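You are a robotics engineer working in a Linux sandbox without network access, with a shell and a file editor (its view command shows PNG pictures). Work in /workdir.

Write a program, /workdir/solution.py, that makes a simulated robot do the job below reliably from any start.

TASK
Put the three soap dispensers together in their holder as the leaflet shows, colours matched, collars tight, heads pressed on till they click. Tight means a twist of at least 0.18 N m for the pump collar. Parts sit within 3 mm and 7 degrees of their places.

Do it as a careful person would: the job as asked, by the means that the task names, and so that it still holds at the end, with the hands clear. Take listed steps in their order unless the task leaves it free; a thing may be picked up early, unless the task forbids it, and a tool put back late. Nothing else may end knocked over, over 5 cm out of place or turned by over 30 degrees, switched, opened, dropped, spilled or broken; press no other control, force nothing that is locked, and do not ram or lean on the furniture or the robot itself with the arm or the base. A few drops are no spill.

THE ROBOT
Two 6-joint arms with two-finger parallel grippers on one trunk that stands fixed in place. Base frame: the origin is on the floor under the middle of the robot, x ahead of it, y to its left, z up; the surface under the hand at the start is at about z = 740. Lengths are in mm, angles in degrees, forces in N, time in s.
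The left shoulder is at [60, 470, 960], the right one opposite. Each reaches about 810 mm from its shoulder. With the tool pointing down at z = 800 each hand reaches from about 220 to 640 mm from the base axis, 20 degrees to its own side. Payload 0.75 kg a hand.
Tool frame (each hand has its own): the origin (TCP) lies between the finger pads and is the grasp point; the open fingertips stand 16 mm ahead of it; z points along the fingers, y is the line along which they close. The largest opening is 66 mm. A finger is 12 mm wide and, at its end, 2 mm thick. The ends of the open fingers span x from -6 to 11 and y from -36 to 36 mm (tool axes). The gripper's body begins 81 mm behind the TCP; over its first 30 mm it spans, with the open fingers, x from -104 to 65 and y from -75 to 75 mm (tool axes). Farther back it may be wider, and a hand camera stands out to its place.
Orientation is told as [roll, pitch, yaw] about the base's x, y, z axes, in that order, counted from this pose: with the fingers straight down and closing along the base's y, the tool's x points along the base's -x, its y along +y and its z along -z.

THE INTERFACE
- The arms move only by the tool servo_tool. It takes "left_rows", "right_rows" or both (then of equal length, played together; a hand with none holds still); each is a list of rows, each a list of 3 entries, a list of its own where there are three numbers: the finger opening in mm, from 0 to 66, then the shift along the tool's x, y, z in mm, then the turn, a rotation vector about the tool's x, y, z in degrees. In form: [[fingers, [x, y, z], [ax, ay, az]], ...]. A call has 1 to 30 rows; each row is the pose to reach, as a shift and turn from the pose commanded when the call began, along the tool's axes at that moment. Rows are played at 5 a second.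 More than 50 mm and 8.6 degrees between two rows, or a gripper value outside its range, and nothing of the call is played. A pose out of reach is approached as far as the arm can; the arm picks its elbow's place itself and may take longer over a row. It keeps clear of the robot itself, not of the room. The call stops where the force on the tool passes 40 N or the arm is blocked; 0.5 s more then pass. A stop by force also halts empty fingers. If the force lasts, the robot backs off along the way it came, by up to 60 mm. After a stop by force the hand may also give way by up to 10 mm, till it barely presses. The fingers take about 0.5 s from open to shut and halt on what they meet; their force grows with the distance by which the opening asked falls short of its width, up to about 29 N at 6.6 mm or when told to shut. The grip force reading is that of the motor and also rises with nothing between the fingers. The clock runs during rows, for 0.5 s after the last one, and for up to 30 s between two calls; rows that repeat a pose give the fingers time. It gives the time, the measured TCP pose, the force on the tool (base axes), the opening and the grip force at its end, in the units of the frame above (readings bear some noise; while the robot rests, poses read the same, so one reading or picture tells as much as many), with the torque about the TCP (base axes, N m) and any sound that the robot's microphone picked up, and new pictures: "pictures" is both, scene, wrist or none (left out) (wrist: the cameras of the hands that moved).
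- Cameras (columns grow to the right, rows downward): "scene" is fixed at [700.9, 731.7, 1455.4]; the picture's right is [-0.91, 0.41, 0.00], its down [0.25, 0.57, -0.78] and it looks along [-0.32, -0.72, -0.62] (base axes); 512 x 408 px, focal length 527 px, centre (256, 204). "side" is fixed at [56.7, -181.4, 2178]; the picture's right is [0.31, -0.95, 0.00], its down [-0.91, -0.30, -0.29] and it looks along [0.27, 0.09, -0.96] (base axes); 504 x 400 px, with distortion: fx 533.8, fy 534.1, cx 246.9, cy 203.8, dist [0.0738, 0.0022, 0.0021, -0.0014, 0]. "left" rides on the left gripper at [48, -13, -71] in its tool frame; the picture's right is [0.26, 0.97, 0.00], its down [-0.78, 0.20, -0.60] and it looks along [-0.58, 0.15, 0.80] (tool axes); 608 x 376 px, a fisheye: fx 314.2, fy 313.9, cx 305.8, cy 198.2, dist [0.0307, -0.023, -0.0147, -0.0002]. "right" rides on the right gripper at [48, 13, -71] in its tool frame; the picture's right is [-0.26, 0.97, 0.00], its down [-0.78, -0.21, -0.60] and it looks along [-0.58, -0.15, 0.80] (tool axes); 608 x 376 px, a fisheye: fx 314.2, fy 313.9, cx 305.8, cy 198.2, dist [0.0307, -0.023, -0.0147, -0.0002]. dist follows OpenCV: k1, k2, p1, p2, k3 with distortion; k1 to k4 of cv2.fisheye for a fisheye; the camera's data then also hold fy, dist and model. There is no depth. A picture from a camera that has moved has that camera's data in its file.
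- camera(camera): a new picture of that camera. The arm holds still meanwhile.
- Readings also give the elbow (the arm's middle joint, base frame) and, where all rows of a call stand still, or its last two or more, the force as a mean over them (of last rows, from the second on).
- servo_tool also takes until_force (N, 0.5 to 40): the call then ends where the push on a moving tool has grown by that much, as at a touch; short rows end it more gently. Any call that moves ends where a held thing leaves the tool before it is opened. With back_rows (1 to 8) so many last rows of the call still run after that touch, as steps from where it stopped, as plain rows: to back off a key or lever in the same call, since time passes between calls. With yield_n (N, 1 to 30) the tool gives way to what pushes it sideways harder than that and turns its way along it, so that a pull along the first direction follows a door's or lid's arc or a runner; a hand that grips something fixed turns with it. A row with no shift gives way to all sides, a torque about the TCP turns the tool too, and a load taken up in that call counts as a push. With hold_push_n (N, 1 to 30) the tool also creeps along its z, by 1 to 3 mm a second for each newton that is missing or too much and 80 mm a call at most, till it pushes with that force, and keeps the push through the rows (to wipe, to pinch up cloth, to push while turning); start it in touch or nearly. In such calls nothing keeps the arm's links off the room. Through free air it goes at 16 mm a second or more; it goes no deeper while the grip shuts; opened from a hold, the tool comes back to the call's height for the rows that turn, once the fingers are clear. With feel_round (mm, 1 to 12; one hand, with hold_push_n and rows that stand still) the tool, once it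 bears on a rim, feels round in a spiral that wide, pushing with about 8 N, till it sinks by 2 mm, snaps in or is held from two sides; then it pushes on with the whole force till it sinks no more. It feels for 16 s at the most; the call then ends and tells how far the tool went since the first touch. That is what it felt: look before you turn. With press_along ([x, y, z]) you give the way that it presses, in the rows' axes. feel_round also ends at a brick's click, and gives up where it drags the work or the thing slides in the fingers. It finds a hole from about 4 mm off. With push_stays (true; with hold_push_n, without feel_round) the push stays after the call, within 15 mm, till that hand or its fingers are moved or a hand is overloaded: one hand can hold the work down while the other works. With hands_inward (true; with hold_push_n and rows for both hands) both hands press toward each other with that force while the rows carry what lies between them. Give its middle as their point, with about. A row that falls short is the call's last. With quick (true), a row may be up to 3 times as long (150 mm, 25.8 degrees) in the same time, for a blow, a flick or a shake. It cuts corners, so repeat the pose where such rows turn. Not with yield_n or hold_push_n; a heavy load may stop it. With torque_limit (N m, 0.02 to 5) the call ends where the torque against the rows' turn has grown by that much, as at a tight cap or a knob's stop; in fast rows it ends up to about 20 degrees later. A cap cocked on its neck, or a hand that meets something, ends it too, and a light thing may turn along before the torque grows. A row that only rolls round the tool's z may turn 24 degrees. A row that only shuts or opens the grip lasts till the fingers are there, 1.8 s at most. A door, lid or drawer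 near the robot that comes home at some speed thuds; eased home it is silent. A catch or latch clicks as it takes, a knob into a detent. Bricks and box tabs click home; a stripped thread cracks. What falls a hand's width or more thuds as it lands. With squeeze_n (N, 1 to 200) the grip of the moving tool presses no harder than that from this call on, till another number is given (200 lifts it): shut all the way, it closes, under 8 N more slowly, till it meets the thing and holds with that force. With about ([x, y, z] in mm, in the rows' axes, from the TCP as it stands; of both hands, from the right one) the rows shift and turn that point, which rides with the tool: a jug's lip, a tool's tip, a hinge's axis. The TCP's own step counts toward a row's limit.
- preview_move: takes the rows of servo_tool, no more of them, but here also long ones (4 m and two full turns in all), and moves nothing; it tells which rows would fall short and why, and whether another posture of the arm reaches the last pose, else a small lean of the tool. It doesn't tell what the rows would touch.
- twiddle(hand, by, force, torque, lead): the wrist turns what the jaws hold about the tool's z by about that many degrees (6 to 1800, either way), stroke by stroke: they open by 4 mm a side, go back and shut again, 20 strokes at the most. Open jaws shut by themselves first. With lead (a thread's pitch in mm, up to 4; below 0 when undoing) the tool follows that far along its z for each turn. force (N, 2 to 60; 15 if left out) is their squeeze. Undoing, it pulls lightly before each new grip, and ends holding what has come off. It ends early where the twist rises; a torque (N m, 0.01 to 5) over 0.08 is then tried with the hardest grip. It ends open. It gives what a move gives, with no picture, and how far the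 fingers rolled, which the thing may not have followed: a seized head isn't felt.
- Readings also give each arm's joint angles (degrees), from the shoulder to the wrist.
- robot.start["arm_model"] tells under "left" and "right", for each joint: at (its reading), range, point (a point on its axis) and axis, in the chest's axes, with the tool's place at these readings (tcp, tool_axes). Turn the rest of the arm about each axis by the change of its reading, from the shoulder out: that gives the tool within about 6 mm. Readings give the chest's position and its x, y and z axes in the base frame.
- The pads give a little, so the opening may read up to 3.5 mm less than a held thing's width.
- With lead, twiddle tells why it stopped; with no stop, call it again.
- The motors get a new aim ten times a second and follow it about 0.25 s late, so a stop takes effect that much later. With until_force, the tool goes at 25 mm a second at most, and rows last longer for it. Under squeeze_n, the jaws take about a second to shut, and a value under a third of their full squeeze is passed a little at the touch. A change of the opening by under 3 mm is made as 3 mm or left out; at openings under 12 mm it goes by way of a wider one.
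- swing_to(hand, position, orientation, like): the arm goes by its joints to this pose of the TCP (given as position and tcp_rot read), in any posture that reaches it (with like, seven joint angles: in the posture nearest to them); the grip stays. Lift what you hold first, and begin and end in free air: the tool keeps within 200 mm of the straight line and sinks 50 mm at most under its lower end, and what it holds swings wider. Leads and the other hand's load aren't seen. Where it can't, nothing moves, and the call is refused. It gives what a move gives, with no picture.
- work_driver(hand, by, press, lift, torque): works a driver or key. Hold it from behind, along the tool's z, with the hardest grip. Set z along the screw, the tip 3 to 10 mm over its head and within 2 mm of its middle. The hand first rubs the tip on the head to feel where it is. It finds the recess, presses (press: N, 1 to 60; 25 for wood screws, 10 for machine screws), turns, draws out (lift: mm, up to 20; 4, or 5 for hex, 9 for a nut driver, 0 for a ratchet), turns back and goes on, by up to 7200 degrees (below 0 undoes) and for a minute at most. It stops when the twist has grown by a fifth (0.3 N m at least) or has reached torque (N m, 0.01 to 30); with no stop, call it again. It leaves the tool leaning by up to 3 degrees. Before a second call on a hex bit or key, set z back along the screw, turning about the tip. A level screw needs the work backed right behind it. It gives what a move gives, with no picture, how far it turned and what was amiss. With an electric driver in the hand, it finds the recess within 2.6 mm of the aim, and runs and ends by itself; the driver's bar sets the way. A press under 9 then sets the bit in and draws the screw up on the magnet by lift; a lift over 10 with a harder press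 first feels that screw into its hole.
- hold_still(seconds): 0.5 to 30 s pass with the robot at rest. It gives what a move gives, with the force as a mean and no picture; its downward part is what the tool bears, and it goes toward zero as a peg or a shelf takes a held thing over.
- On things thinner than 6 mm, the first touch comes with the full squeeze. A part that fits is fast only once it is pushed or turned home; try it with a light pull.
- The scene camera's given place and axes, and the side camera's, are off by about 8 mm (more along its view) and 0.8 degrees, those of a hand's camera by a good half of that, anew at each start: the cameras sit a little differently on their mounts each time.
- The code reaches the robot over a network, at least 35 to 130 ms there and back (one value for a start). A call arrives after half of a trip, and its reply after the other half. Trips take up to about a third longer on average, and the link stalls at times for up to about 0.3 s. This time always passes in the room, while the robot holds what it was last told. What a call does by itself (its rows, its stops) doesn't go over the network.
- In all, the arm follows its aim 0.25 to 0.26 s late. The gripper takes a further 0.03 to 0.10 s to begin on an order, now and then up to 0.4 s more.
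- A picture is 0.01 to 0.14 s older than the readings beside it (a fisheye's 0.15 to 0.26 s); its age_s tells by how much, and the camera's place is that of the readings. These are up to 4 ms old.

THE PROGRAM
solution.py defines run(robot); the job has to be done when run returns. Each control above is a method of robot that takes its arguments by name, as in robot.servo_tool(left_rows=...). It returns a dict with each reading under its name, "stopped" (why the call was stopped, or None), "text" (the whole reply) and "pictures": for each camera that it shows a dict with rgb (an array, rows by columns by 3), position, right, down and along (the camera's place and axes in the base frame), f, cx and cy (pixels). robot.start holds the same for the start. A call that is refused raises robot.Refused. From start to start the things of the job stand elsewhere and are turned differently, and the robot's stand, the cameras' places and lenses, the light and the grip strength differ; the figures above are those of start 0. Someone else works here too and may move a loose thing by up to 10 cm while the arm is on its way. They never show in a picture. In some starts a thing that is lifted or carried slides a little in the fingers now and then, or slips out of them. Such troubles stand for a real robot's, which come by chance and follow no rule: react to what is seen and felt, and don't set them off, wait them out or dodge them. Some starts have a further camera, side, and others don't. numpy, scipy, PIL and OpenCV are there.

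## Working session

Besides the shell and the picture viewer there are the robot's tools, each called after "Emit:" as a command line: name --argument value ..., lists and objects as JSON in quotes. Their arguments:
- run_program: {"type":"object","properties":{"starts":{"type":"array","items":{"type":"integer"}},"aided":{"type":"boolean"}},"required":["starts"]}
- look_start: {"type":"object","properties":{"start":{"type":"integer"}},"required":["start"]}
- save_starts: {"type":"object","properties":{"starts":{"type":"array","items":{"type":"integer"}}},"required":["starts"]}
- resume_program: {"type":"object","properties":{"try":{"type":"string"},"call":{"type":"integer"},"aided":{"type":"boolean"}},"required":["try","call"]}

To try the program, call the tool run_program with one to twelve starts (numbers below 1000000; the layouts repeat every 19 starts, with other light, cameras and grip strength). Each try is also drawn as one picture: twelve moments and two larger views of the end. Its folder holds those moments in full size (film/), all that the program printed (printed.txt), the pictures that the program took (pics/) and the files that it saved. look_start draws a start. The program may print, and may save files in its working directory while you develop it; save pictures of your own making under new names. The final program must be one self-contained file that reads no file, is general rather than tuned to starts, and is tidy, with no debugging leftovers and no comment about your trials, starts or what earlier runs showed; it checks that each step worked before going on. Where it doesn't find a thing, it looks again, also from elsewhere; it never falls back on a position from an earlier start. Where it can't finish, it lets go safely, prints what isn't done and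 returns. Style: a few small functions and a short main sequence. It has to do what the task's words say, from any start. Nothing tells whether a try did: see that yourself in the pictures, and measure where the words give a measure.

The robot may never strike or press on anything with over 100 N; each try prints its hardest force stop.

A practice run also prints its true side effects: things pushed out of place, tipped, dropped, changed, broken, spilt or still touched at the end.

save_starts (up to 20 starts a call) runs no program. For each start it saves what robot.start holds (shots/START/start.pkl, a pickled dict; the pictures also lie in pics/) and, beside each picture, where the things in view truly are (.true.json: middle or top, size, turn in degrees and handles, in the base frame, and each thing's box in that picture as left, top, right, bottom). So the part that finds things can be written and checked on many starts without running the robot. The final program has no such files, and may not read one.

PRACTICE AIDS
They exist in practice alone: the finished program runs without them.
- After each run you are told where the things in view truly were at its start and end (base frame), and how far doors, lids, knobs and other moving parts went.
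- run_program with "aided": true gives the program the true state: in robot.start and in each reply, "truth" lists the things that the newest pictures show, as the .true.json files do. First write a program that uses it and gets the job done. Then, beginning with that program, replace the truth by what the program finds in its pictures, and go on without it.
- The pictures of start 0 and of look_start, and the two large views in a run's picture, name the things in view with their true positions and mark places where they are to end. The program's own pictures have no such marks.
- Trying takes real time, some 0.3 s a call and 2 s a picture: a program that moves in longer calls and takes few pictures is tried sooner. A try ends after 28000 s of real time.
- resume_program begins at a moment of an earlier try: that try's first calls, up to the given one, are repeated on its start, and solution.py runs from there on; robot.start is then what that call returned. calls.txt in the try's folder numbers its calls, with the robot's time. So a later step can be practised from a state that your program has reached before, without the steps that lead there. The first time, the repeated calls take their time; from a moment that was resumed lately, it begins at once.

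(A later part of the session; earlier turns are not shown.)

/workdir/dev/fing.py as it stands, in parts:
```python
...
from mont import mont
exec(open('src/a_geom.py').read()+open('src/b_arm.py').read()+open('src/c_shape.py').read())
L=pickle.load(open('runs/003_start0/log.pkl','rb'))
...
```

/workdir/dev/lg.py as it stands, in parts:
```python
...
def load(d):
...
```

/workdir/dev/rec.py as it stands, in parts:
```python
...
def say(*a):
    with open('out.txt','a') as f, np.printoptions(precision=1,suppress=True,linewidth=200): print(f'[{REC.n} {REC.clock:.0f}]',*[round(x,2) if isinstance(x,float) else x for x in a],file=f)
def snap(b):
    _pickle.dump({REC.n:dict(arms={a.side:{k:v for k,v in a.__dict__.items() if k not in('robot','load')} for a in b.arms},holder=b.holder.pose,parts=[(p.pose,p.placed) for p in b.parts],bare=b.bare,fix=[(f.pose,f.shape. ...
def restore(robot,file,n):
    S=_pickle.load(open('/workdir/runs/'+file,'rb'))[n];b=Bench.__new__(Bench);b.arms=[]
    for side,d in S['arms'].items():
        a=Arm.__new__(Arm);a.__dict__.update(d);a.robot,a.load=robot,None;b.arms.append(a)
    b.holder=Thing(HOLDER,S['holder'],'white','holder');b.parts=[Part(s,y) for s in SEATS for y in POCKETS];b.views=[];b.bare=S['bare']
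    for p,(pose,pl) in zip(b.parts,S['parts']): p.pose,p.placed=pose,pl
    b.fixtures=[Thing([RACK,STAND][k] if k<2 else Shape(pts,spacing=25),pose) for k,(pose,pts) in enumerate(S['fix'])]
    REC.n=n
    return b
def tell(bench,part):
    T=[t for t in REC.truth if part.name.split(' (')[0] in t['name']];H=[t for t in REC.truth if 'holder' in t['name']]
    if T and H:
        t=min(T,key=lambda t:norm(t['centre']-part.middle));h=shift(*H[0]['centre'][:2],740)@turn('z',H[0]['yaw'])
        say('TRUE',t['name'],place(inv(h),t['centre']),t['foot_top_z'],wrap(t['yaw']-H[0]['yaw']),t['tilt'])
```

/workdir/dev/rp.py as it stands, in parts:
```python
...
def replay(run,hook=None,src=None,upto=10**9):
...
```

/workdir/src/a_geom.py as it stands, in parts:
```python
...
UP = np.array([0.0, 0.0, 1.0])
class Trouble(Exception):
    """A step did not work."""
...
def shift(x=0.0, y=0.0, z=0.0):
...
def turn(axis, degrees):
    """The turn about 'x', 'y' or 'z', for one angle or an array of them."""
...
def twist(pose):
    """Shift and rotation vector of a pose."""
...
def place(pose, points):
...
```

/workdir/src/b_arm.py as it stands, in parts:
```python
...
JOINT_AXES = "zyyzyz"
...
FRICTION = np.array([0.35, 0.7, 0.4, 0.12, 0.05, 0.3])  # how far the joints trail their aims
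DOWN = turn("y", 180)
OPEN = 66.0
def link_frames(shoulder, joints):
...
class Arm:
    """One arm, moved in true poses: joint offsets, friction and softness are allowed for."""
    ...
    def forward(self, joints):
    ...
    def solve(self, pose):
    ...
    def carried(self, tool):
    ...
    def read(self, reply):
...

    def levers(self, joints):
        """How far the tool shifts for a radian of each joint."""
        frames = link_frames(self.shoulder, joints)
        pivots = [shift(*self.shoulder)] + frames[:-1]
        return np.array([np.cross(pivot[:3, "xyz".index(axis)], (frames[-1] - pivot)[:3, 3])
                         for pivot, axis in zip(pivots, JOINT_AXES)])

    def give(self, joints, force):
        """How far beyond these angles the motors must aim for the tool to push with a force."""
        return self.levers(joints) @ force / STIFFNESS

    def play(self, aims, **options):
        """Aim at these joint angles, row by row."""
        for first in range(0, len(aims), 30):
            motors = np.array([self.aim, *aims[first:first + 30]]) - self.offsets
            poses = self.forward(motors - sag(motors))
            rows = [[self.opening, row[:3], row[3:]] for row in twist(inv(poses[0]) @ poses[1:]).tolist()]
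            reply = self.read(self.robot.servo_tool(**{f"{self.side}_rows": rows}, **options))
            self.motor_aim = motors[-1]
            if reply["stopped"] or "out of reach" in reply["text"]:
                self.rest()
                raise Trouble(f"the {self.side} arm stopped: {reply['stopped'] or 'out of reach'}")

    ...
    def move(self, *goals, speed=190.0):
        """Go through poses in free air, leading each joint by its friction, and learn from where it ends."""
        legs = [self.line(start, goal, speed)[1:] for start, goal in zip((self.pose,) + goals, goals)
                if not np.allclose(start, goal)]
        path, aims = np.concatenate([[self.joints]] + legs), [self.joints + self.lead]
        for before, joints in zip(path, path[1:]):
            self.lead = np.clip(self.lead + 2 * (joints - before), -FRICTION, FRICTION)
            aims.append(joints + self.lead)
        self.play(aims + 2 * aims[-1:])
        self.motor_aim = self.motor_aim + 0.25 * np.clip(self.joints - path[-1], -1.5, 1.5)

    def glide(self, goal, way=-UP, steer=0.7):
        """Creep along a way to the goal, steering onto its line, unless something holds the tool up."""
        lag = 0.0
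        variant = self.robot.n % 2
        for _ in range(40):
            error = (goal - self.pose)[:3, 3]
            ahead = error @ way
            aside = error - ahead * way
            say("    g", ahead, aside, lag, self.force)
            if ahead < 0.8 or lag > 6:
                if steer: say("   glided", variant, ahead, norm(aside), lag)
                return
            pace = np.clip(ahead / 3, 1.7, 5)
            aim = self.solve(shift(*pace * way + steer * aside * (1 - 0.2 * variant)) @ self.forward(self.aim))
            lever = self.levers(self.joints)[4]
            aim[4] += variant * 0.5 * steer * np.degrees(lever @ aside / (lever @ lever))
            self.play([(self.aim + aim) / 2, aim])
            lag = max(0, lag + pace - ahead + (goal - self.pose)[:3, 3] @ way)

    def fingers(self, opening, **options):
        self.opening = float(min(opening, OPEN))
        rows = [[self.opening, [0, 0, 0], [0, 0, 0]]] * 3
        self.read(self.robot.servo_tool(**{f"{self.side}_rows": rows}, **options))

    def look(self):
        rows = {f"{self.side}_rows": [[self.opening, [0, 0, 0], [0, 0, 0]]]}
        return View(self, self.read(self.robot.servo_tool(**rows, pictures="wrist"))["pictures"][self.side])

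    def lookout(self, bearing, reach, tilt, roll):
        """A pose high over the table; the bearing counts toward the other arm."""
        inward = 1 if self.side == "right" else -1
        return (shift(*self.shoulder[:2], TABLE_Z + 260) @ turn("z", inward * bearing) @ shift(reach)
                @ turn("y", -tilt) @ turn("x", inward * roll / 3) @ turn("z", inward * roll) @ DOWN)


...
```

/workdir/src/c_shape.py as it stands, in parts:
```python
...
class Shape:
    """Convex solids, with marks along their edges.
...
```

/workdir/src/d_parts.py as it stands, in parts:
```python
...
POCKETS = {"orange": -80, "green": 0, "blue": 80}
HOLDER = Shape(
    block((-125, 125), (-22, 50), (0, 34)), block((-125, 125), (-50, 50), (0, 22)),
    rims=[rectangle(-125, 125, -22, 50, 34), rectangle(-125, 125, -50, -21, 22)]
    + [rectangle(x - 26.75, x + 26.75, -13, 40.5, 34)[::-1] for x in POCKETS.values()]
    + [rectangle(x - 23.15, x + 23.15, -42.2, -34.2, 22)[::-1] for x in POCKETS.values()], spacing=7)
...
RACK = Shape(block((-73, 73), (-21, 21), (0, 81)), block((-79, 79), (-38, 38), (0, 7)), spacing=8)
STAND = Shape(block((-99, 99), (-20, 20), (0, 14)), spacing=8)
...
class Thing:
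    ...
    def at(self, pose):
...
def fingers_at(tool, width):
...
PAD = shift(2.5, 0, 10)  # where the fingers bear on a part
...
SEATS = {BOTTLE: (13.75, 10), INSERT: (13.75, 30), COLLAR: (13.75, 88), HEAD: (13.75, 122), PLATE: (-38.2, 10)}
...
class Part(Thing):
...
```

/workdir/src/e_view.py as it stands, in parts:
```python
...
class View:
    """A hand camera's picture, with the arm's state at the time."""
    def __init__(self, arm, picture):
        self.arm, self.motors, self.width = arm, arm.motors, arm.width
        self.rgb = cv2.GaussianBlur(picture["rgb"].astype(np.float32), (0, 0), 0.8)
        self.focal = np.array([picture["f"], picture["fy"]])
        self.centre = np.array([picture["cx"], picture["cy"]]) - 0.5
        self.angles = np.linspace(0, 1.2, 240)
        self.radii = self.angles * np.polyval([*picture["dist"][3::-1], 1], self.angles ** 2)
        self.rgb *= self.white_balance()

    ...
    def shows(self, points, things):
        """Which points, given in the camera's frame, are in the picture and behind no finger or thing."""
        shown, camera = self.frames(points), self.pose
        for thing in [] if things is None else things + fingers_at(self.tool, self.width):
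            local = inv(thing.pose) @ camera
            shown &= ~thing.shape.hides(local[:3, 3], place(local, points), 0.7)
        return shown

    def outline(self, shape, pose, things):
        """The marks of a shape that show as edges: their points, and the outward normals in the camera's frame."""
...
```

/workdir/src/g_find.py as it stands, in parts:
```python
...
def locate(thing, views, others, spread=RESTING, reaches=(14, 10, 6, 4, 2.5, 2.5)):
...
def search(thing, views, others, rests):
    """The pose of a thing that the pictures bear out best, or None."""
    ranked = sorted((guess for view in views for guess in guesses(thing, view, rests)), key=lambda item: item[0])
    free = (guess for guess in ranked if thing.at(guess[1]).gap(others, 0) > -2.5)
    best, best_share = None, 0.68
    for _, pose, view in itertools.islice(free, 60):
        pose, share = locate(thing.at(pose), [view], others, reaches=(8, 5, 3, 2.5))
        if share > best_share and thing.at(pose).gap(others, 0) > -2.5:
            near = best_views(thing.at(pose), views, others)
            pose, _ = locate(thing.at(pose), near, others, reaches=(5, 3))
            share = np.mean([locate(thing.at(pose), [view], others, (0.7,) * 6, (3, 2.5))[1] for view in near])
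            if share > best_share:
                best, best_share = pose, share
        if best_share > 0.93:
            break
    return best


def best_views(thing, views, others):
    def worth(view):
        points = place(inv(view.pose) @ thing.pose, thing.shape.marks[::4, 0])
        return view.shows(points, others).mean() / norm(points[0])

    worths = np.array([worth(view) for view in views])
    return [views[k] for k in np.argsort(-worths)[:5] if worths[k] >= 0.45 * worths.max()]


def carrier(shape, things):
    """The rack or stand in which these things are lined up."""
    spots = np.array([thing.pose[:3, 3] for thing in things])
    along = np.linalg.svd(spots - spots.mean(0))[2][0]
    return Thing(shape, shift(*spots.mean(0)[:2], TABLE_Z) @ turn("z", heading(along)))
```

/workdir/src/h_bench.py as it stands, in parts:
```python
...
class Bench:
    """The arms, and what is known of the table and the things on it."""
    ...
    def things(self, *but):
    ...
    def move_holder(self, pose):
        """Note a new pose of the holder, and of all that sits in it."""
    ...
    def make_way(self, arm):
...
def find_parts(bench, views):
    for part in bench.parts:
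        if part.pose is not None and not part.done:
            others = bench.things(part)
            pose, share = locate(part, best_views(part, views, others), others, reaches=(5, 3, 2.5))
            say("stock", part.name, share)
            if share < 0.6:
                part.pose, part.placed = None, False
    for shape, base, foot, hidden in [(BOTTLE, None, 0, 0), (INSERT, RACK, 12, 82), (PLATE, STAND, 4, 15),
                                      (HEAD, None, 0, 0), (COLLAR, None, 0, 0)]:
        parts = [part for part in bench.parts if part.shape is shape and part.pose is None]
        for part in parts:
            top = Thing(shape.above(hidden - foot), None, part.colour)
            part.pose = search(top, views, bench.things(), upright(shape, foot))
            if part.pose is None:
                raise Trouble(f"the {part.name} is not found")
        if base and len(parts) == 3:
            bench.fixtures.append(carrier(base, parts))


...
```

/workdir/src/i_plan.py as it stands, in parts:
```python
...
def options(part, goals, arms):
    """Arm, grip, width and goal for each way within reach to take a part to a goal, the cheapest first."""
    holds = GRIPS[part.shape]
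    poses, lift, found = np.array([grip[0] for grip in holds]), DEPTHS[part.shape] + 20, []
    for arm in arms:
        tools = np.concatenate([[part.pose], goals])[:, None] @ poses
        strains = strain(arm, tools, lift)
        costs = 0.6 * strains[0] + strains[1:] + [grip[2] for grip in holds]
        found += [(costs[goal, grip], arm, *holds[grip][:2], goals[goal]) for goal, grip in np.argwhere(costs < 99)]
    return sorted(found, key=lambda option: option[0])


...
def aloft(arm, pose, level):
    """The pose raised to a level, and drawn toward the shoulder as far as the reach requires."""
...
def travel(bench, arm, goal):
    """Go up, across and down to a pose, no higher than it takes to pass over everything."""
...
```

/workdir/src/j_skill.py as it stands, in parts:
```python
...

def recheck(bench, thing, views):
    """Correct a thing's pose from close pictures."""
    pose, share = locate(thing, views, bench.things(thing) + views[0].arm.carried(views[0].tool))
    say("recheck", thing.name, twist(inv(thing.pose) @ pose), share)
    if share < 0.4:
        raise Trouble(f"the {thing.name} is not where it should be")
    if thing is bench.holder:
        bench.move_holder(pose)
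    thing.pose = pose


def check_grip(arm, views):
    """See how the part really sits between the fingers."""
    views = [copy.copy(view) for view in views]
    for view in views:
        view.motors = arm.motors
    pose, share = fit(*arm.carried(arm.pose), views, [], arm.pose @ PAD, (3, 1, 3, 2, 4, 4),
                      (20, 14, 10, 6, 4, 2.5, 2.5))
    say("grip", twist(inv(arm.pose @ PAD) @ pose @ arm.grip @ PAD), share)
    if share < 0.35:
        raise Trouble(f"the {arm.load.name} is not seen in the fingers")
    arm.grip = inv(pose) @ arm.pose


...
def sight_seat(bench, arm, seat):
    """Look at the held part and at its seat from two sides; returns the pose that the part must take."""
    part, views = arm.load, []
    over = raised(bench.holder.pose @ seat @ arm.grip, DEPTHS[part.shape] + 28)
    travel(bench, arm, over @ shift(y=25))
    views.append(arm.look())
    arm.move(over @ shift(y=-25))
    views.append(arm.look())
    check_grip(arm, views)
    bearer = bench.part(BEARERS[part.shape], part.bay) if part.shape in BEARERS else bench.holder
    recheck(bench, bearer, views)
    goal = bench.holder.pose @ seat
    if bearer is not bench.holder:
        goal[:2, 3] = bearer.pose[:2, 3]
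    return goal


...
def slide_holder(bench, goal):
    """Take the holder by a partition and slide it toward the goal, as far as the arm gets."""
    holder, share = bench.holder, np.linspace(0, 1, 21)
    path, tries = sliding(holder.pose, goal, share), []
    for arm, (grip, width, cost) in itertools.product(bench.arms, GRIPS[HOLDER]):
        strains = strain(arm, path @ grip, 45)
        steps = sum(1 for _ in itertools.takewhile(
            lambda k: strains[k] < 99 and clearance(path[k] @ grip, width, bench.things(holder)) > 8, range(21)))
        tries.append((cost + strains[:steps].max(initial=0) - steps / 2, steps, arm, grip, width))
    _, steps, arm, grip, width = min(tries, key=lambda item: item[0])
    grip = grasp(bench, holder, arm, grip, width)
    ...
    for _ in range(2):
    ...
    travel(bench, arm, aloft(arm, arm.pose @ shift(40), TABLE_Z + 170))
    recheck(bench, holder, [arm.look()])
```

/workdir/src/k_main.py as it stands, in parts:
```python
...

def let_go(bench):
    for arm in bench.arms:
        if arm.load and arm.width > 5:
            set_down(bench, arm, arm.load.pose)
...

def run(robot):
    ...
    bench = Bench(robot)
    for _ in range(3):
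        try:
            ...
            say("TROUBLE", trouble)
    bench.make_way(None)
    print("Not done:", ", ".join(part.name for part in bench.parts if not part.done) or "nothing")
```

```bash
cd /workdir && cat dev/mk.sh dev/o.sh dev/dv.py dev/rp.py dev/t_plan.py; ls dev runs
```

```text
#!/bin/bash
cd /workdir; cat src/*.py > solution.py; [ -n "$1" ] && cat dev/rec.py "$@" >> solution.py; python -m py_compile solution.py
python dev/names.py
#!/bin/bash
# compact view of out.txt
sed -E 's/([0-9]\.[0-9])[0-9]+( |\])/\1\2/g; s/ +/ /g; s/\[ /[/g; s/ \]/]/g; s/ \[\]//' /workdir/runs/$1/out.txt
import sys,pickle,glob,types,os; sys.path.insert(0,'/workdir/dev')
from mont import mont
from lg import load
for f in sorted(glob.glob('/workdir/src/*.py')): exec(compile(open(f).read(),f,'exec'))
NS=types.SimpleNamespace
CAL={(0,'left'):([0.5,-0.2,0,-2.4,-0.4,-1.7],[-4.3,-4.7,4.9,-0.1,0.4,0.3]),(0,'right'):([-0.9,-0.1,0.3,0.5,1.5,-2.7],[-2.2,1.1,0.7,-0.1,0.2,0.1]),
(2,'left'):([-0.2,0,-0.2,0.1,0.2,-4.1],[-1.4,2.7,1,-0.2,-0.3,-0.3]),(2,'right'):([-0.3,0,-0.1,1,0.4,-0.7],[1.5,-0.6,8.2,0.4,0.6,0.3]),
(9,'left'):([0.6,-0.4,-0.1,-1.5,1.2,-3.6],[-0.8,-2.6,-3.1,-0.3,-0.1,-0.1]),(9,'right'):([-0.4,-0.1,-0.2,3.1,-0.8,-2.8],[-2.6,3.3,5,-0.1,0.1,0.1])}
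def mkarm(s,side):
    A=Arm(NS(start=pickle.load(open(f'/workdir/shots/{s}/start.pkl','rb'))),side)
    if (s,side) in CAL: A.offsets=np.array(CAL[s,side][0]);A.eye=A.nominal_eye@from_twist(CAL[s,side][1])
    return A
def dec(p): return p if p['rgb'].ndim==3 else dict(p,rgb=cv2.imdecode(p['rgb'],1))
def mkview(A,r): A.read(r);return View(A,dec(r['pictures'][A.side]))
def logviews(d,upto=10**9):
    L=load(d);st=dict(L[0]['r']);st['pictures']={k:dec(p) for k,p in st['pictures'].items()};AR={s:Arm(NS(start=st),s) for s in ('left','right')};V=[]
    for l in L:
        if l['name']=='note' or l['n']>upto: continue
        for s,A in AR.items():
            if s+'_position' in l['r']: A.read(l['r'])
            if s in l['r'].get('pictures',{}): v=View(A,dec(l['r']['pictures'][s]));v.n=l['n'];v.truth=l['r'].get('truth');V.append(v)
    return L,AR,V
def draw(v,pts,scale=2,col=(0,255,0),img=None,gamma=.7):
    im=(255*(np.clip(cv2.resize(v.rgb,None,fx=scale,fy=scale,interpolation=cv2.INTER_CUBIC),0,255)/255)**gamma).astype(np.uint8) if img is None else img
    for u in (v.pixels(pts)+.5)*scale-.5:
        x,y=np.round(u).astype(int)
        if 0<=y<im.shape[0] and 0<=x<im.shape[1]: im[y:y+1+(scale>2),x:x+1+(scale>2)]=col
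    return im
def crop(v,pts,size=400,pad=15,**k):
    u=v.pixels(pts);c=(u.min(0)+u.max(0))/2;h=(u.max(0)-u.min(0)).max()/2+pad;sc=min(size/(2*h),5)
    im=draw(v,pts,sc,**k);return cv2.getRectSubPix(im,(size,size),tuple(np.round(c*sc)+.5))
def fitdims(make,D,sig,obs,nposes,psig,reaches=(8,5,3,3)):
    """obs: (view,colour,posefn(x)->pose,pose index,others,variant)"""
    D0=np.array(D,float);x=np.r_[D0,np.zeros(6*nposes)];n=len(D0)
    def model(x,vis):
        sh={k:make(x[:n],k) for k in {o[5] for o in obs}};out=[]
        for v,c,pf,i,oth,k in obs:
            P=pf(x[n+6*i:n+6*i+6]);p,nn=v.outline(sh[k],P,oth if vis else []);out.append((unit(place(inv(v.pose)@P,p)),nn))
        return out
    for reach in reaches:
        E=[]
        for (p,nn),o in zip(model(x,1),obs):
            m=o[0].edges(o[1],p,nn,reach);ok=~np.isnan(m);E.append((unit(p+nn*m[:,None]/314)[ok],nn[ok]))
        def res(x):
            r=[]
            for (p,nn),(e,en) in zip(model(x,0),E):
                j=(norm(e[:,None]-p,axis=2)+(en@nn.T<.7)).argmin(1);r.append((e*nn[j]).sum(1)*314)
            return np.concatenate(r)
        for _ in range(2):
            r=res(x);w=1/np.sqrt(1+(r/(reach/4))**2);J=np.array([(res(x+.02*e)-r)/.02 for e in np.eye(len(x))]).T;w*=abs(J).max(1)<25;J*=w[:,None]
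            Pm=np.diag(4/np.r_[np.broadcast_to(sig,n),np.tile(psig,nposes)]**2);x=x-np.linalg.solve(J.T@J+Pm,J.T@(r*w)+Pm@(x-np.r_[D0,np.zeros(6*nposes)]))
    print(x[:n],'res',np.median(abs(r)).round(2),len(r));print(x[n:].reshape(-1,6))
    return x,model(x,1)
def pics(d,ns,out='/workdir/v/a.png',cols=2,box=None,scale=1):
    L=load('/workdir/runs/'+d);ims=[];lab=[]
    for l in L:
        if l['name']!='note' and l['n'] in ns:
            for c,p in l['r']['pictures'].items():
                im=(255*(dec(p)['rgb']/255)**.75).astype(np.uint8);ims.append(im[box[1]:box[3],box[0]:box[2]] if box else im);lab.append(l['n'])
    mont(ims,out,cols,scale,lab)
def calls(d,ns):
    for l in load('/workdir/runs/'+d):
        if l['name']!='note' and l['n'] in ns:
            s='left' if 'left_rows' in l['kw'] else 'right';r=l['r'];row=l['kw'][s+'_rows'][-1]
            print(l['n'],r['clock'],round(row[0]),np.round(row[1],1),np.round(row[2],1),r[s+'_position'],r[s+'_joint angles'],r[s+'_wrist_force'],r[s+'_gripper_width'],r['stopped'] or '')
"""python dev/rp.py RUN[:n,n..] ... : replay tries on their logs; caches every close fit (runs/RUN/fits.pkl) and draws those at calls n into v/a.png"""
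exec(open('/workdir/dev/dv.py').read())
def replay(run,hook=None,src=None,upto=10**9):
    d='/workdir/runs/'+run;L=[l for l in load(d) if l['name']!='note' and l['n']<=upto];os.makedirs('/tmp/rp',exist_ok=True);os.chdir('/tmp/rp');open('out.txt','w')
    def dc(r): return dict(r,pictures={k:dec(p) for k,p in r.get('pictures',{}).items()})
    G={};exec(compile(open(src or d+'/solution.py').read(),'sol','exec'),G)
    class R:
        start=dc(L[0]['r']);Refused=KeyError;n=0
        def __getattr__(s,name):
            def call(**kw): s.n+=1;G['KW']=kw;return dc(L[s.n]['r'])
            return call
    bi=G['Bench'].__init__
    def init(s,r): bi(s,r);G['B']=s
    G['Bench'].__init__=init
    if hook: hook(G)
    try: G['run'](R())
    except IndexError: pass
    os.chdir('/workdir');return G
def drawer(ns,ims,lab):
    def hook(G):
        f=G['fit']
        def fit(thing,views,others,*a,**k):
            pose,share=f(thing,views,others,*a,**k);n=G['REC'].n
            if n in ns and len(ims)<12:
                for v in views:
                    im=None
                    for P,c in ((thing.pose,(255,0,255)),(pose,(0,255,0))):
                        im=draw(v,place(inv(v.pose)@P,v.outline(thing.shape,P,others)[0]),1,c,im)
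                    ims.append(im);lab.append(f'{n} {thing.name} {share:.2f}')
            return pose,share
        G['fit']=fit
    return hook
if __name__=='__main__' and len(sys.argv)>1 and 'rp.py' in sys.argv[0]:
    ims,lab=[],[]
    for a in sys.argv[1:]:
        run,ns=a.split(':');ns=list(map(int,ns.split(',')));replay(run,drawer(ns,ims,lab),upto=max(ns))
    mont(ims,'/workdir/v/a.png',2 if len(ims)<7 else 3,1 if len(ims)<7 else .8,lab)
exec(open('dev/dv.py').read())
import time,json
def truth_bench(s):
    st=pickle.load(open(f'shots/{s}/start.pkl','rb'));B=Bench(NS(start=st));T={}
    for f in glob.glob(f'shots/{s}/pics/*.true.json'):
        for t in json.load(open(f))['things']: T[tuple(t['centre'])]=t
    T=list(T.values())
    for p in [B.holder]+B.parts:
        t=next((t for t in T if p.name.split(' (')[0] in t['name'] and (p.colour=='white' or p.colour in t['name'])),None)
        if t is None: print('   missing',p.name);continue
        T.remove(t);p.pose=shift(*t['centre'][:2],t['foot_top_z'][0])@turn('z',t['yaw'])@shift(y=10.7*(p.shape is HEAD))
    B.parts=[p for p in B.parts if p.pose is not None]
    B.fixtures=[carrier(RACK,[p for p in B.parts if p.shape is INSERT]),carrier(STAND,[p for p in B.parts if p.shape is PLATE])]
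    B.bare=(CELLS[...,0]>222)&~((CELLS[...,0]>680)&(abs(CELLS[...,1]+60)<200))&(abs(CELLS[...,1])<640)
    return B
for s in map(int,sys.argv[1:]) if len(sys.argv)>1 else range(19):
    B=truth_bench(s);t=time.time();out=[]
    try:
        g,way=plan_slide(B);print(s,twist(B.holder.pose)[[0,1,5]].round(),twist(g)[[0,1,5]].round(),len(way),end=' ')
        for p in way: p.pose=plan_stopover(B,p,g,[B.holder.at(x) for x in sliding(B.holder.pose,g,np.linspace(0,1,10))])[3]
        B.holder.pose=g
        for p in B.parts:
            pl=planner(B,p)(p.pose,alike(p,g@p.seat));o=''
            if not pl: pl=plan_stopover(B,p,g);p.pose=pl[3];o=f'{pl[0].side[0]}{lean(pl[1]):.0f}>';pl=planner(B,p)(p.pose,alike(p,g@p.seat))
            out.append(o+(f'{pl[0].side[0]}{lean(pl[1]):.0f}' if pl else 'FAIL'));p.pose=g@p.seat
    except Trouble as e: out.append(str(e))
    print(*out,round(time.time()-t),'s',flush=True)
dev:
an1.py
an2.py
an3.py
base0.py
cal.pkl
cal0.pkl
cal1.pkl
cal13.pkl
cal3.pkl
cover.py
crop4.py
dims.py
dv.py
fing.py
fing2.py
fing3.py
hand.py
lg.py
mk.sh
mont.py
names.py
o.sh
rec.py
rp.py
t2.py
t_cal.py
t_find.py
t_plan.py
t_sag.py
t_sync.py
vis0.py
x_col.py
x_fine.py
x_head.py
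x_lib.py
x_main.py
x_survey.py

runs:
002_start0
003_start0
003_start2
003_start9
004_start2
005_start2
006_start2
007_start0
007_start1
007_start13
007_start3
008_start7
009_start7
010_start7
011_start7
012_start7
013_start7
014_start7
015_start7
016_start7
017_start0
017_start16
017_start2
017_start5
```

```bash
cd /workdir && ls runs/017_start0 && for s in 0 5; do echo == $s; dev/o.sh 017_start$s | grep -v ' g ' | cut -c1-170 | head -70; done
```

```text
calls.txt
film
film.png
log.pkl
out.txt
pics
printed.txt
snap167.pkl
snap198.pkl
snap228.pkl
snap294.pkl
solution.py
== 0
[41 104] holder [418.8 -79.1 740. 0. 0. -88.8] 11 [-0.7 -0.3 0.5 0.6 1.3 -2.2] [0.3 -0.1 -0.1 -2.3 -0.3 -1.1]
[41 104] slide [418.8 -79.1 740. 0. 0. -88.8] [310. -40. 740. -0. -0. -100.] ['collar (orange)', 'pump head (orange)', 'pump head (green)'] 4
[41 104] ASIDE collar (orange) [520. -120. 740. 0. 0. -30.]
[43 118] recheck collar (orange) [-0.1 -0.8 -0.1 -0. 0. -1.2] 1.0
[50 127] glided 0 -0.1 2.5 2.57
[51 128] grasp right 9.9 [-2.9 -0.6 0.2 -0.1 -0.6 -0.2] 32.8
[54 135] grip [-0.8 0.3 -0.1 0.2 0.2 -0.] 0.96
[57 139] glided 1 0.5 3.1 0
[61 144] recheck collar (orange) [-2. -2.1 0. -0. -0. -0.1] 1.0
[61 144] ASIDE pump head (orange) [280. -240. 740. 0. 0. 135.]
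[63 149] recheck pump head (orange) [0.1 1. -0.4 -0. 0. 0.4] 0.94
[68 155] glided 0 -0.8 0.5 0.03
[69 157] grasp right 0.0 [-1.5 -0.4 1. 0.2 1.1 -0.9] 22.2
[72 162] grip [-0.6 0.2 0.2 0.3 -0.9 1.1] 0.95
[78 169] glided 1 -0.3 0.8 1.79
[82 174] recheck pump head (orange) [-0.3 -0.9 -0.3 -0. 0. -0.5] 0.95
[82 174] ASIDE pump head (green) [460. 120. 740. 0. 0. 90.]
[85 187] recheck pump head (green) [0.8 -0.5 -0.5 -0. 0. -0.2] 0.98
[90 193] glided 0 -2.2 2.9 0
[91 195] grasp left 0.0 [1.6 2.3 2.5 -0.4 0.6 0.1] 22.2
[94 201] grip [-0.9 1.2 -0.2 0.6 -0.4 0.1] 0.9
[102 209] glided 1 1.1 1.1 6.31
[106 214] recheck pump head (green) [-1.1 -0.1 0.3 0. -0. -0.2] 0.99
[109 228] recheck holder [0.2 -0. -0. 0.1 0. 0.] 0.96
[114 234] glided 0 -0.2 0.3 1.39
[115 236] grasp right 0.0 [-0.7 -0.1 0.4 0.5 0.4 -0.3] 28.1
[116 240] slid 21 [-23. -9.6 4.5 0.2 -0.8 3.1] [10.5 2. -8.3] 29.6
[117 242] slid 21 [5.8 1.3 4. 0.4 0.3 -0.3] [6.3 1.9 -11.7] 30.4
[124 252] recheck holder [-0.9 7.6 -0.1 -0. -0. -2.8] 0.35
[124 252] TROUBLE the holder is not where it should be
[167 357] holder [315.1 -38.5 740. -0. -0. -106.5] 9 [-0.7 -0.3 0.3 0.5 1.4 -2.2] [0.3 -0.1 -0.1 -2.3 -0.3 -1.1]
[167 357] stock bottle (orange) 0.99
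[167 357] stock bottle (green) 0.99
[167 357] stock bottle (blue) 1.0
[167 357] stock pump insert (orange) 0.97
[167 357] stock pump insert (green) 0.97
[167 357] stock pump insert (blue) 0.96
[167 357] stock collar (orange) 1.0
[167 357] stock collar (green) 1.0
[167 357] stock collar (blue) 1.0
[167 357] stock pump head (orange) 0.99
[167 357] stock pump head (green) 1.0
[167 357] stock pump head (blue) 0.95
[167 357] stock name plate (orange) 0.99
[167 357] stock name plate (green) 1.0
[167 357] stock name plate (blue) 0.98
[167 357] slide [315.1 -38.5 740. -0. -0. -106.5] [315.1 -38.5 740. -0. -0. -106.5] 4
[167 357] INSTALL bottle (orange)
[169 366] recheck bottle (orange) [-0. 1.1 -0.4 0.1 0.1 0.6] 1.0
[174 373] glided 0 -0.2 0.7 0.39
[175 374] grasp left 0.2 [-0.2 0.8 0.7 -0.2 0.4 -0.1] 49.1
[180 384] grip [-0.5 1.4 -1.1 -0.1 -0.5 -0.3] 0.94
[180 384] recheck holder [0.1 0.3 0. 0.1 0.2 0.2] 0.89
[185 391] glided 1 -0.2 1.9 0
[185 391] rim [0.1 1.9 25.3]
[194 400] down [1.1 0.8 -0.3] [-0.9 1.9 2.5]
[198 405] TRUE orange bottle [-80.8 13.2 55.] [750.0, 840.0] 0.0 0
[198 405] recheck bottle (orange) [-0. 0. -1. -0. 0. -1.] 0.83
[198 405] INSTALL bottle (green)
[200 411] recheck bottle (green) [1.3 0.5 0.3 0. 0. 0.4] 1.0
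[206 418] glided 1 0.5 0.9 1.9
[207 420] grasp left 10.1 [-0.6 -0.3 -0.5 0. -0.1 0.2] 49.1
[212 430] grip [-0.1 1.2 -0.2 0. 0.2 -0.2] 0.91
[212 430] recheck holder [0.6 1.4 -0.4 0. 0.1 -0.3] 0.49
[217 437] glided 1 -0.2 2.3 0
[217 437] rim [1. 2.1 25.3]
[224 444] down [1.2 -0.3 0.4] [-1.4 3.8 1.3]
[228 449] TRUE green bottle [-0. 14.6 55.] [750.0, 840.0] 0.0 0
[228 449] recheck bottle (green) [0.5 0.4 -0.3 0. 0. -0.1] 0.85
[228 449] INSTALL bottle (blue)
== 5
[41 103] holder [412.7 -73.8 740. 0. 0. -1.1] 9 [-0. 0.1 -0.1 -0.8 0.4 2.3] [-0.1 0.1 -0.2 -0.8 -0.8 -1.7]
[41 103] slide [412.7 -73.8 740. 0. 0. -1.1] [400. -180. 740. -0. -0. -130.] ['collar (orange)', 'pump head (orange)', 'pump head (blue)'] 3
[41 103] ASIDE collar (orange) [500. -280. 740. 0. 0. 0.]
[43 118] recheck collar (orange) [-0.1 -0.3 -0.2 -0. 0. -0.1] 1.0
[47 123] glided 0 -1.0 3.4 0
[48 124] grasp right 0.0 [2.9 -2.3 1. 0.2 0.9 0.9] 31.8
[51 130] grip [-0.1 0.2 -0.2 -0.1 -0.8 -0.1] 0.98
[58 138] glided 0 0.7 0.4 4.04
[62 143] recheck collar (orange) [-0. 0.6 -0. 0. -0. 0.3] 1.0
[62 143] ASIDE pump head (orange) [340. -360. 740. 0. 0. 105.]
[64 147] recheck pump head (orange) [-0.1 0.5 -0.2 -0. 0. 0.3] 0.96
[68 152] glided 1 0.4 2.2 0
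[69 154] grasp right 0.0 [1.8 0.5 -0.3 0.2 0.5 -0.5] 22.2
[72 160] grip [-0.5 0.1 -0.4 0.1 1.2 0.1] 0.94
[76 164] glided 1 0.4 1.2 0.09
[80 169] recheck pump head (orange) [-0.9 0.7 -0.3 -0. 0. -2.7] 0.95
[80 169] ASIDE pump head (blue) [520. -380. 740. 0. 0. -75.]
[82 174] recheck pump head (blue) [0.6 0.6 0.1 0. 0. -0.] 1.0
[88 181] glided 1 -0.1 1.0 1.11
[89 182] grasp right 10.0 [-1. 0.6 0.1 -0.1 0.1 0.2] 22.6
[92 190] grip [1.2 0.4 -0.6 -0.2 -0.9 -5.8] 0.98
[99 198] glided 1 0.7 1.9 2.97
[103 203] recheck pump head (blue) [-0.2 2.3 0. 0. -0. 0.] 0.99
[105 209] recheck holder [-0.7 0.2 -0. -0.1 -0.1 -0.3] 0.87
[109 214] glided 0 0.3 2.6 0
[110 216] grasp right 0.1 [1.6 0.3 0.1 0.3 0. -0.1] 28.1
[111 222] slid 21 [13.2 3.3 4.1 0.5 0.1 -3.4] [2.8 6.8 -1.2] 34.4
[112 224] slid 21 [1.9 -2.4 2.8 0.4 0.3 0.5] [2.8 8.1 -5.6] 32.6
[119 234] recheck holder [-1.1 4. 0. -0. 0. 2.5] 0.25
[119 234] TROUBLE the holder is not where it should be
[163 340] holder [392.8 -182.5 740. -0. -0. -119.6] 10 [-0. -0. 0. -0.7 0.3 2.3] [-0. 0.2 -0.2 -0.8 -0.9 -1.5]
[163 340] stock bottle (orange) 0.97
[163 340] stock bottle (green) 1.0
[163 340] stock bottle (blue) 1.0
[163 340] stock pump insert (orange) 1.0
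[163 340] stock pump insert (green) 0.99
[163 340] stock pump insert (blue) 0.95
[163 340] stock collar (orange) 1.0
[163 340] stock collar (green) 1.0
[163 340] stock collar (blue) 1.0
[163 340] stock pump head (orange) 0.95
[163 340] stock pump head (green) 0.99
[163 340] stock pump head (blue) 0.99
[163 340] stock name plate (orange) 0.99
[163 340] stock name plate (green) 0.99
[163 340] stock name plate (blue) 0.98
[163 340] slide [392.8 -182.5 740. -0. -0. -119.6] [392.8 -182.5 740. -0. -0. -119.6] 3
[163 340] INSTALL bottle (orange)
[165 352] recheck bottle (orange) [0.7 0.2 0.5 0. 0. 0.2] 1.0
[170 358] glided 0 0.2 1.4 0.04
[171 360] grasp right 40.0 [-0.8 1. -0.2 -0.2 0.2 0.2] 25.2
[176 370] grip [-0.8 0. -0.6 0.8 -0. 0.4] 0.97
[176 370] recheck holder [0.4 -0.1 -0. -0. -0. -0.1] 0.6
[182 377] glided 1 0.3 1.2 0
[182 377] rim [-1. 0.6 25.9]
[190 385] down [-0.4 1.3 0.2] [0.7 -0.7 3.4]
[194 390] TRUE orange bottle [-80.3 14.9 55.] [750.0, 840.0] 91.0 0
[194 390] recheck bottle (orange) [0.5 0.7 -0.2 -0. -0. -0.2] 0.79
[194 390] INSTALL bottle (green)
[199 407] recheck bottle (green) [0.2 -0.8 -0.4 0. 0. 0.1] 1.0
[205 415] glided 0 -0.6 0.4 0.52
[206 416] grasp left 50.0 [-0.3 0.3 0.7 0.3 0.2 0.1] 24.4
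[211 428] grip [0.7 0.3 -0.8 0.2 0.1 -0.2] 0.86
[211 428] recheck holder [-0. 0. 0. -0. 0. 0.] 0.0
[211 428] TROUBLE the holder is not where it should be
[214 436] grip [-0. -0.1 0.1 0.1 0.1 0.3] 1.0
[219 442] glided 1 0.7 0.8 0.16
[223 447] recheck bottle (green) [-0.8 -0.3 -0.2 0. 0. 1.1] 1.0
[265 554] holder [393.3 -182.7 740. -0. -0. -119.5] 6 [-0.1 0. -0.1 -0.7 0.3 2.3] [-0. 0.1 -0.2 -0.8 -0.9 -1.4]
[265 554] stock bottle (green) 1.0
```

View /workdir/start0/pics/000_scene.png

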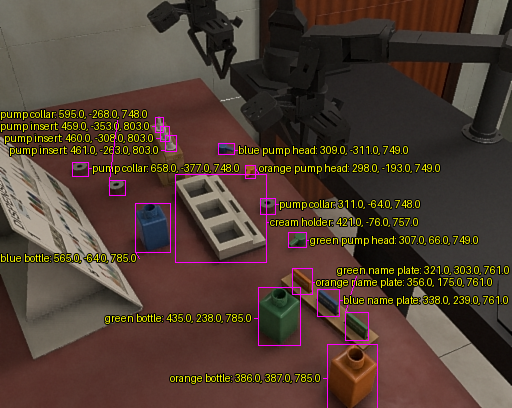

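```bash
cd /workdir && cat > /tmp/t.py <<'E'
exec(open('/workdir/dev/rp.py').read().split("if __name__")[0])
np.set_printoptions(precision=2,suppress=True,linewidth=200)
def hook(G):
    f=G['search']
    def search(thing,views,others,rests):
        p=f(thing,views,others,rests)
        if thing.colour=='white' and p is not None:
            t=thing.at(p);near=G['best_views'](t,views,others)
            print(p[:3,3].round(),[(views.index(v),int(norm((v.pose-p)[:3,3])),round(float(G['locate'](t,[v],others,(0.7,)*6,(3,2.5))[1]),2)) for v in near])
            print('   all',[(k,int(norm((v.pose-p)[:3,3])),len(v.outline(t.shape,p,others)[0]),round(float(G['locate'](t,[v],others,(0.7,)*6,(3,2.5))[1]),2)) for k,v in enumerate(views) if len(v.outline(t.shape,p,others)[0])>8])
        return p
    G['search']=search
G=replay('017_start2',hook,upto=41)
E
python /tmp/t.py; dev/o.sh 017_start2 | grep -v ' g ' | cut -c1-150 | head
```

```text
[ 485. -357.  752.] [(8, 355, 0.92), (7, 382, 1.0), (4, 389, 1.0), (1, 535, 1.0), (13, 501, 1.0)]
   all [(1, 535, 49, 1.0), (4, 389, 46, 1.0), (7, 382, 44, 1.0), (8, 355, 38, 0.92), (13, 501, 32, 1.0)]
[ 509. -319.  752.] [(6, 309, 0.9), (8, 377, 0.98), (7, 401, 0.98), (1, 525, 1.0)]
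   all [(0, 461, 12, 0.6), (1, 525, 50, 1.0), (6, 309, 18, 0.9), (7, 401, 47, 0.98), (8, 377, 46, 0.98), (13, 475, 18, 0.9)]
[ 300. -369.  752.] [(7, 318, 1.0)]
   all [(0, 357, 11, 0.0), (7, 318, 26, 1.0), (10, 701, 51, 0.0), (12, 637, 22, 0.0)]
[ 519. -114.  740.] [(5, 335, 1.0), (2, 388, 1.0), (4, 406, 1.0), (6, 368, 1.0), (15, 455, 1.0)]
   all [(1, 452, 50, 1.0), (2, 388, 72, 1.0), (4, 406, 72, 1.0), (5, 335, 72, 1.0), (6, 368, 62, 1.0), (7, 493, 72, 1.0), (8, 526, 15, 0.7), (10, 594, 72, 1.0), (11, 465, 72, 1.0), (12, 487, 72, 1.0), (13, 355, 29, 1.0), (15, 455, 72, 1.0)]
[41 102] holder [410.7 -68.2 740. -0. -0. -92.2] 9 [-0.4 -0.1 -0. 1. 0.2 -1.] [0. -0. -0. 0. 0.1 -3.4]
[41 102] TROUBLE the collar (green) is not found
[82 207] holder [410.6 -68.4 740. -0. -0. -92.2] 10 [-0.4 -0. -0.1 1.1 0.3 -1.] [-0. 0.1 -0.2 0.1 0.2 -3.4]
[82 207] stock bottle (orange) 0.99
[82 207] stock bottle (green) 1.0
[82 207] stock bottle (blue) 0.97
[82 207] stock pump insert (orange) 0.93
[82 207] stock pump insert (green) 0.81
[82 207] stock pump insert (blue) 0.26
[82 207] stock collar (orange) 0.99
```

```bash
cd /workdir && cat > dev/ed.py <<'E'
def sub(f,old,new):
    p='/workdir/src/'+f if '/' not in f else f;s=open(p).read()
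    assert s.count(old)==1,(f,s.count(old),old[:60])
    open(p,'w').write(s.replace(old,new))
def between(f,a,b,new):
    p='/workdir/src/'+f if '/' not in f else f;s=open(p).read();i=s.index(a);j=s.index(b,i+1) if b else len(s)
    open(p,'w').write(s[:i]+new+s[j:])
E
cat > /tmp/e.py <<'E'
exec(open('/workdir/dev/ed.py').read())
between('b_arm.py','    def levers','    def give','''    def levers(self, joints, tip=np.eye(4)):
        """How far a point of the tool shifts for a radian of each joint."""
        frames = link_frames(self.shoulder, joints)
        pivots = [shift(*self.shoulder)] + frames[:-1]
        return np.array([np.cross(pivot[:3, "xyz".index(axis)], (frames[-1] @ tip - pivot)[:3, 3])
                         for pivot, axis in zip(pivots, JOINT_AXES)])

''')
sub('b_arm.py','''    def play(self, aims, **options):''','''    def send(self, steps, **options):
        rows = [[self.opening, step[:3], step[3:]] for step in steps.tolist()]
        try:
            return self.read(self.robot.servo_tool(**{f"{self.side}_rows": rows}, **options))
        except self.robot.Refused as refusal:
            raise Trouble(f"the {self.side} arm refused a move: {refusal}") from refusal

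    def play(self, aims):''')
between('b_arm.py','            rows = [[self.opening, row[:3]','            self.motor_aim = motors[-1]','''            reply = self.send(twist(inv(poses[0]) @ poses[1:]))
''')
sub('b_arm.py','''            self.lead = np.clip(self.lead + 2 * (joints - before), -FRICTION, FRICTION)
''','''            change = np.clip(2 * (joints - before), -0.7 * FRICTION, 0.7 * FRICTION)
            self.lead = np.clip(self.lead + change, -FRICTION, FRICTION)
''')
between('b_arm.py','    def glide','    def lookout','''    def glide(self, goal, way=-UP, steer=0.7):
        """Creep along a way to the goal, steering onto its line by the wrist, unless something holds the tool up."""
        tip, lag = inv(self.grip) if self.load else PAD, 0.0
        variant = self.robot.n % 2
        steer *= [0.7, 1.25][variant]
        for _ in range(60):
            error = ((goal - self.pose) @ tip)[:3, 3]
            ahead = error @ way
            say("    g", ahead, error - ahead * way, lag, self.force)
            if ahead < 0.8 or lag > 6:
                if steer: say("   glided", variant, ahead, norm(error - ahead * way), lag)
                return
            pace = np.clip(ahead / 4, 1.5, 5)
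            levers = STEERING[:, None] * self.levers(self.joints, tip) @ (np.eye(3) - np.outer(way, way))
            swerve = STEERING * (levers @ np.linalg.solve(levers.T @ levers + 1600 * np.eye(3), error))
            aim = self.solve(shift(*pace * way) @ self.forward(self.aim)) + steer * np.degrees(swerve)
            self.play([(self.aim + 3 * aim) / 4, aim])
            lag = max(0, lag + pace - ahead + ((goal - self.pose) @ tip)[:3, 3] @ way)

    def fingers(self, opening):
        self.opening = float(min(opening, OPEN))
        self.send(np.zeros((3, 6)))

    def look(self):
        return View(self, self.send(np.zeros((1, 6)), pictures="wrist")["pictures"][self.side])

''')
sub('b_arm.py','DOWN = turn','STEERING = np.array([0.3, 0, 0, 1, 1, 0])  # the joints that answer best to small changes\nDOWN = turn')
sub('e_view.py','self.arm, self.motors, self.width = arm, arm.motors, arm.width','self.arm, self.motors, self.width, self.loaded = arm, arm.motors, arm.width, bool(arm.load)')
sub('e_view.py','''        shown, camera = self.frames(points), self.pose
        for thing in [] if things is None else things + fingers_at(self.tool, self.width):''','''        shown, camera, tool = self.frames(points), self.pose, self.tool
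        for thing in things + fingers_at(tool, self.width) + (self.arm.carried(tool) if self.loaded else []):''')
between('g_find.py','def best_views','def carrier','''def best_views(thing, views, others):
    """The pictures that show a thing best."""
    def worth(view):
        points = place(inv(view.pose) @ thing.pose, thing.shape.marks[::4, 0])
        shown = view.shows(points, others).mean() if view.frames(points).any() else 0
        return (shown > 0.4) * shown / norm(points[0])

    worths = np.array([worth(view) for view in views])
    return [views[k] for k in np.argsort(-worths)[:4] if worths[k] > 0]


''')
sub('g_find.py','''            if share > best_share:
                best''','''            if share > best_share and len(near) > 1:
                best''')
sub('g_find.py','for view in near])','for view in near] or [0])')
between('j_skill.py','def recheck','def check_grip','''def recheck(bench, thing, views):
    """Correct a thing's pose from close pictures, if they show enough of it."""
    others = bench.things(thing, views[0].arm.load)
    if sum(len(view.outline(thing.shape, thing.pose, others)[0]) for view in views) < 20:
        return say("unseen", thing.name)
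    pose, share = locate(thing, views, others)
    say("recheck", thing.name, twist(inv(thing.pose) @ pose), share)
    if share < 0.4:
        raise Trouble(f"the {thing.name} is not where it should be")
    if thing is bench.holder:
        bench.move_holder(pose)
    thing.pose = pose


''')
sub('j_skill.py','        view.motors = arm.motors\n','        view.motors, view.loaded = arm.motors, False\n')
sub('j_skill.py','''    travel(bench, arm, over @ shift(y=25))
    views.append(arm.look())
    arm.move(over @ shift(y=-25))
''','''    travel(bench, arm, aloft(arm, over @ shift(y=25), over[2, 3]))
    views.append(arm.look())
    arm.move(aloft(arm, over @ shift(y=-25), over[2, 3]))
''')
sub('i_plan.py','DEPTHS[part.shape] + 20, []','DEPTHS[part.shape] + 28, []')
between('j_skill.py','    recheck(bench, holder, [arm.look()])',None,'''    view, pivot = arm.look(), shift(*grip[:2, 3])
    starts = holder.pose @ pivot @ turn("z", np.arange(-18, 19, 3)) @ inv(pivot)
    bench.move_holder(max((locate(holder.at(start), [view], bench.things(holder)) for start in starts),
                          key=lambda found: found[1])[0])
    recheck(bench, holder, [view])


''')
sub('h_bench.py','''        parts = [part for part in bench.parts if part.shape is shape and part.pose is None]
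        for part in parts:
''','''        parts = [part for part in bench.parts if part.shape is shape]
        for part in (part for part in parts if part.pose is None):
''')
sub('h_bench.py','if base and len(parts) == 3:','if base and all(thing.shape is not base for thing in bench.fixtures):')
sub('k_main.py','for _ in range(3):','for _ in range(5):')
sub('k_main.py','    bench.make_way(None)\n','    let_go(bench)\n    bench.make_way(None)\n')
between('/workdir/dev/rec.py','def snap','def tell','''def snap(b):
    S=dict(arms=[{k:v for k,v in a.__dict__.items() if k not in('robot','load')} for a in b.arms],loads=[b.parts.index(a.load) if a.load else None for a in b.arms],holder=b.holder.pose,parts=[{k:v for k,v in p.__dict__.items() if k!='shape'} for p in b.parts],
        fix=[(f.pose,'RACK' if f.shape is RACK else 'STAND' if f.shape is STAND else f.shape.points) for f in b.fixtures],sight=[[(b.arms.index(v.arm),v.motors,s) for v,s in x] for x in b.sightings],
        rest={k:v for k,v in b.__dict__.items() if k not in('arms','holder','parts','fixtures','sightings')})
    _pickle.dump(S,open(f'snap{REC.n}.pkl','wb'))
def restore(robot,run,n):
    S=_pickle.load(open(f'/workdir/runs/{run}/snap{n}.pkl','rb'));b=Bench.__new__(Bench);b.__dict__.update(S['rest']);b.arms=[]
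    b.holder=Thing(HOLDER,S['holder'],'white','holder');b.parts=[Part(s,y) for s in SEATS for y in POCKETS]
    for d,l in zip(S['arms'],S['loads']):
        a=Arm.__new__(Arm);a.__dict__.update(d);a.robot,a.load=robot,None if l is None else b.parts[l];b.arms.append(a)
    for p,d in zip(b.parts,S['parts']): p.__dict__.update(d)
    b.fixtures=[Thing(globals()[x] if isinstance(x,str) else Shape(x,spacing=25),pose) for pose,x in S['fix']]
    def view(k,m): v=View.__new__(View);v.arm,v.motors=b.arms[k],m;return v
    b.sightings=[[(view(k,m),s) for k,m,s in x] for x in S['sight']]
    REC.n=n
    return b
''')
E
python /tmp/e.py && dev/mk.sh /dev/null && cat dev/t_find.py
```

```text
exec(open('dev/dv.py').read())
import time
for s in (0,1,3,13):
    L,AR,V=logviews(f'runs/007_start{s}',67);C,H=pickle.load(open(f'dev/cal{s}.pkl','rb'))
    for k,A in AR.items(): A.offsets,A.eye=C[k]
    TR=[t for l in L if 'r' in l for t in l['r'].get('truth') or []]
    things=[Thing(HOLDER,H,'white')];out=[]
    for sh,nm,cols,rest in ((BOTTLE,'bottle',POCKETS,()),(INSERT,'insert',['white']*3,(12,82)),(PLATE,'plate',POCKETS,(4,14)),(HEAD,'head',POCKETS,()),(COLLAR,'collar',['white']*3,())):
        extra=[Thing(Shape(block((0,999),(-999,999),(0,rest[1]-1)),spacing=999),shift(z=740))] if rest else []
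        for e in extra: e.shape.distance=lambda p:np.ones(1)*99
        for c in cols:
            t0=time.time();t=Thing(sh,None,c,nm);t.pose=search(t,V,things+extra,[upright(sh,*rest)])
            if t.pose is None: out.append(f'{nm} NONE');continue
            things.append(t);tr=min((x for x in TR if nm in x['name']),key=lambda x:norm(x['centre']-t.middle))
            out.append(f"{nm} {search.share:.2f} {(t.middle-tr['centre']).round()} {wrap(heading(t.pose[:3,0])-tr['yaw'],PERIODS[sh]):.0f} {time.time()-t0:.0f}s")
        if rest: things.append(carrier(RACK if sh is INSERT else STAND,things[-3:]))
        print(s,' | '.join(out[-3:]))
```

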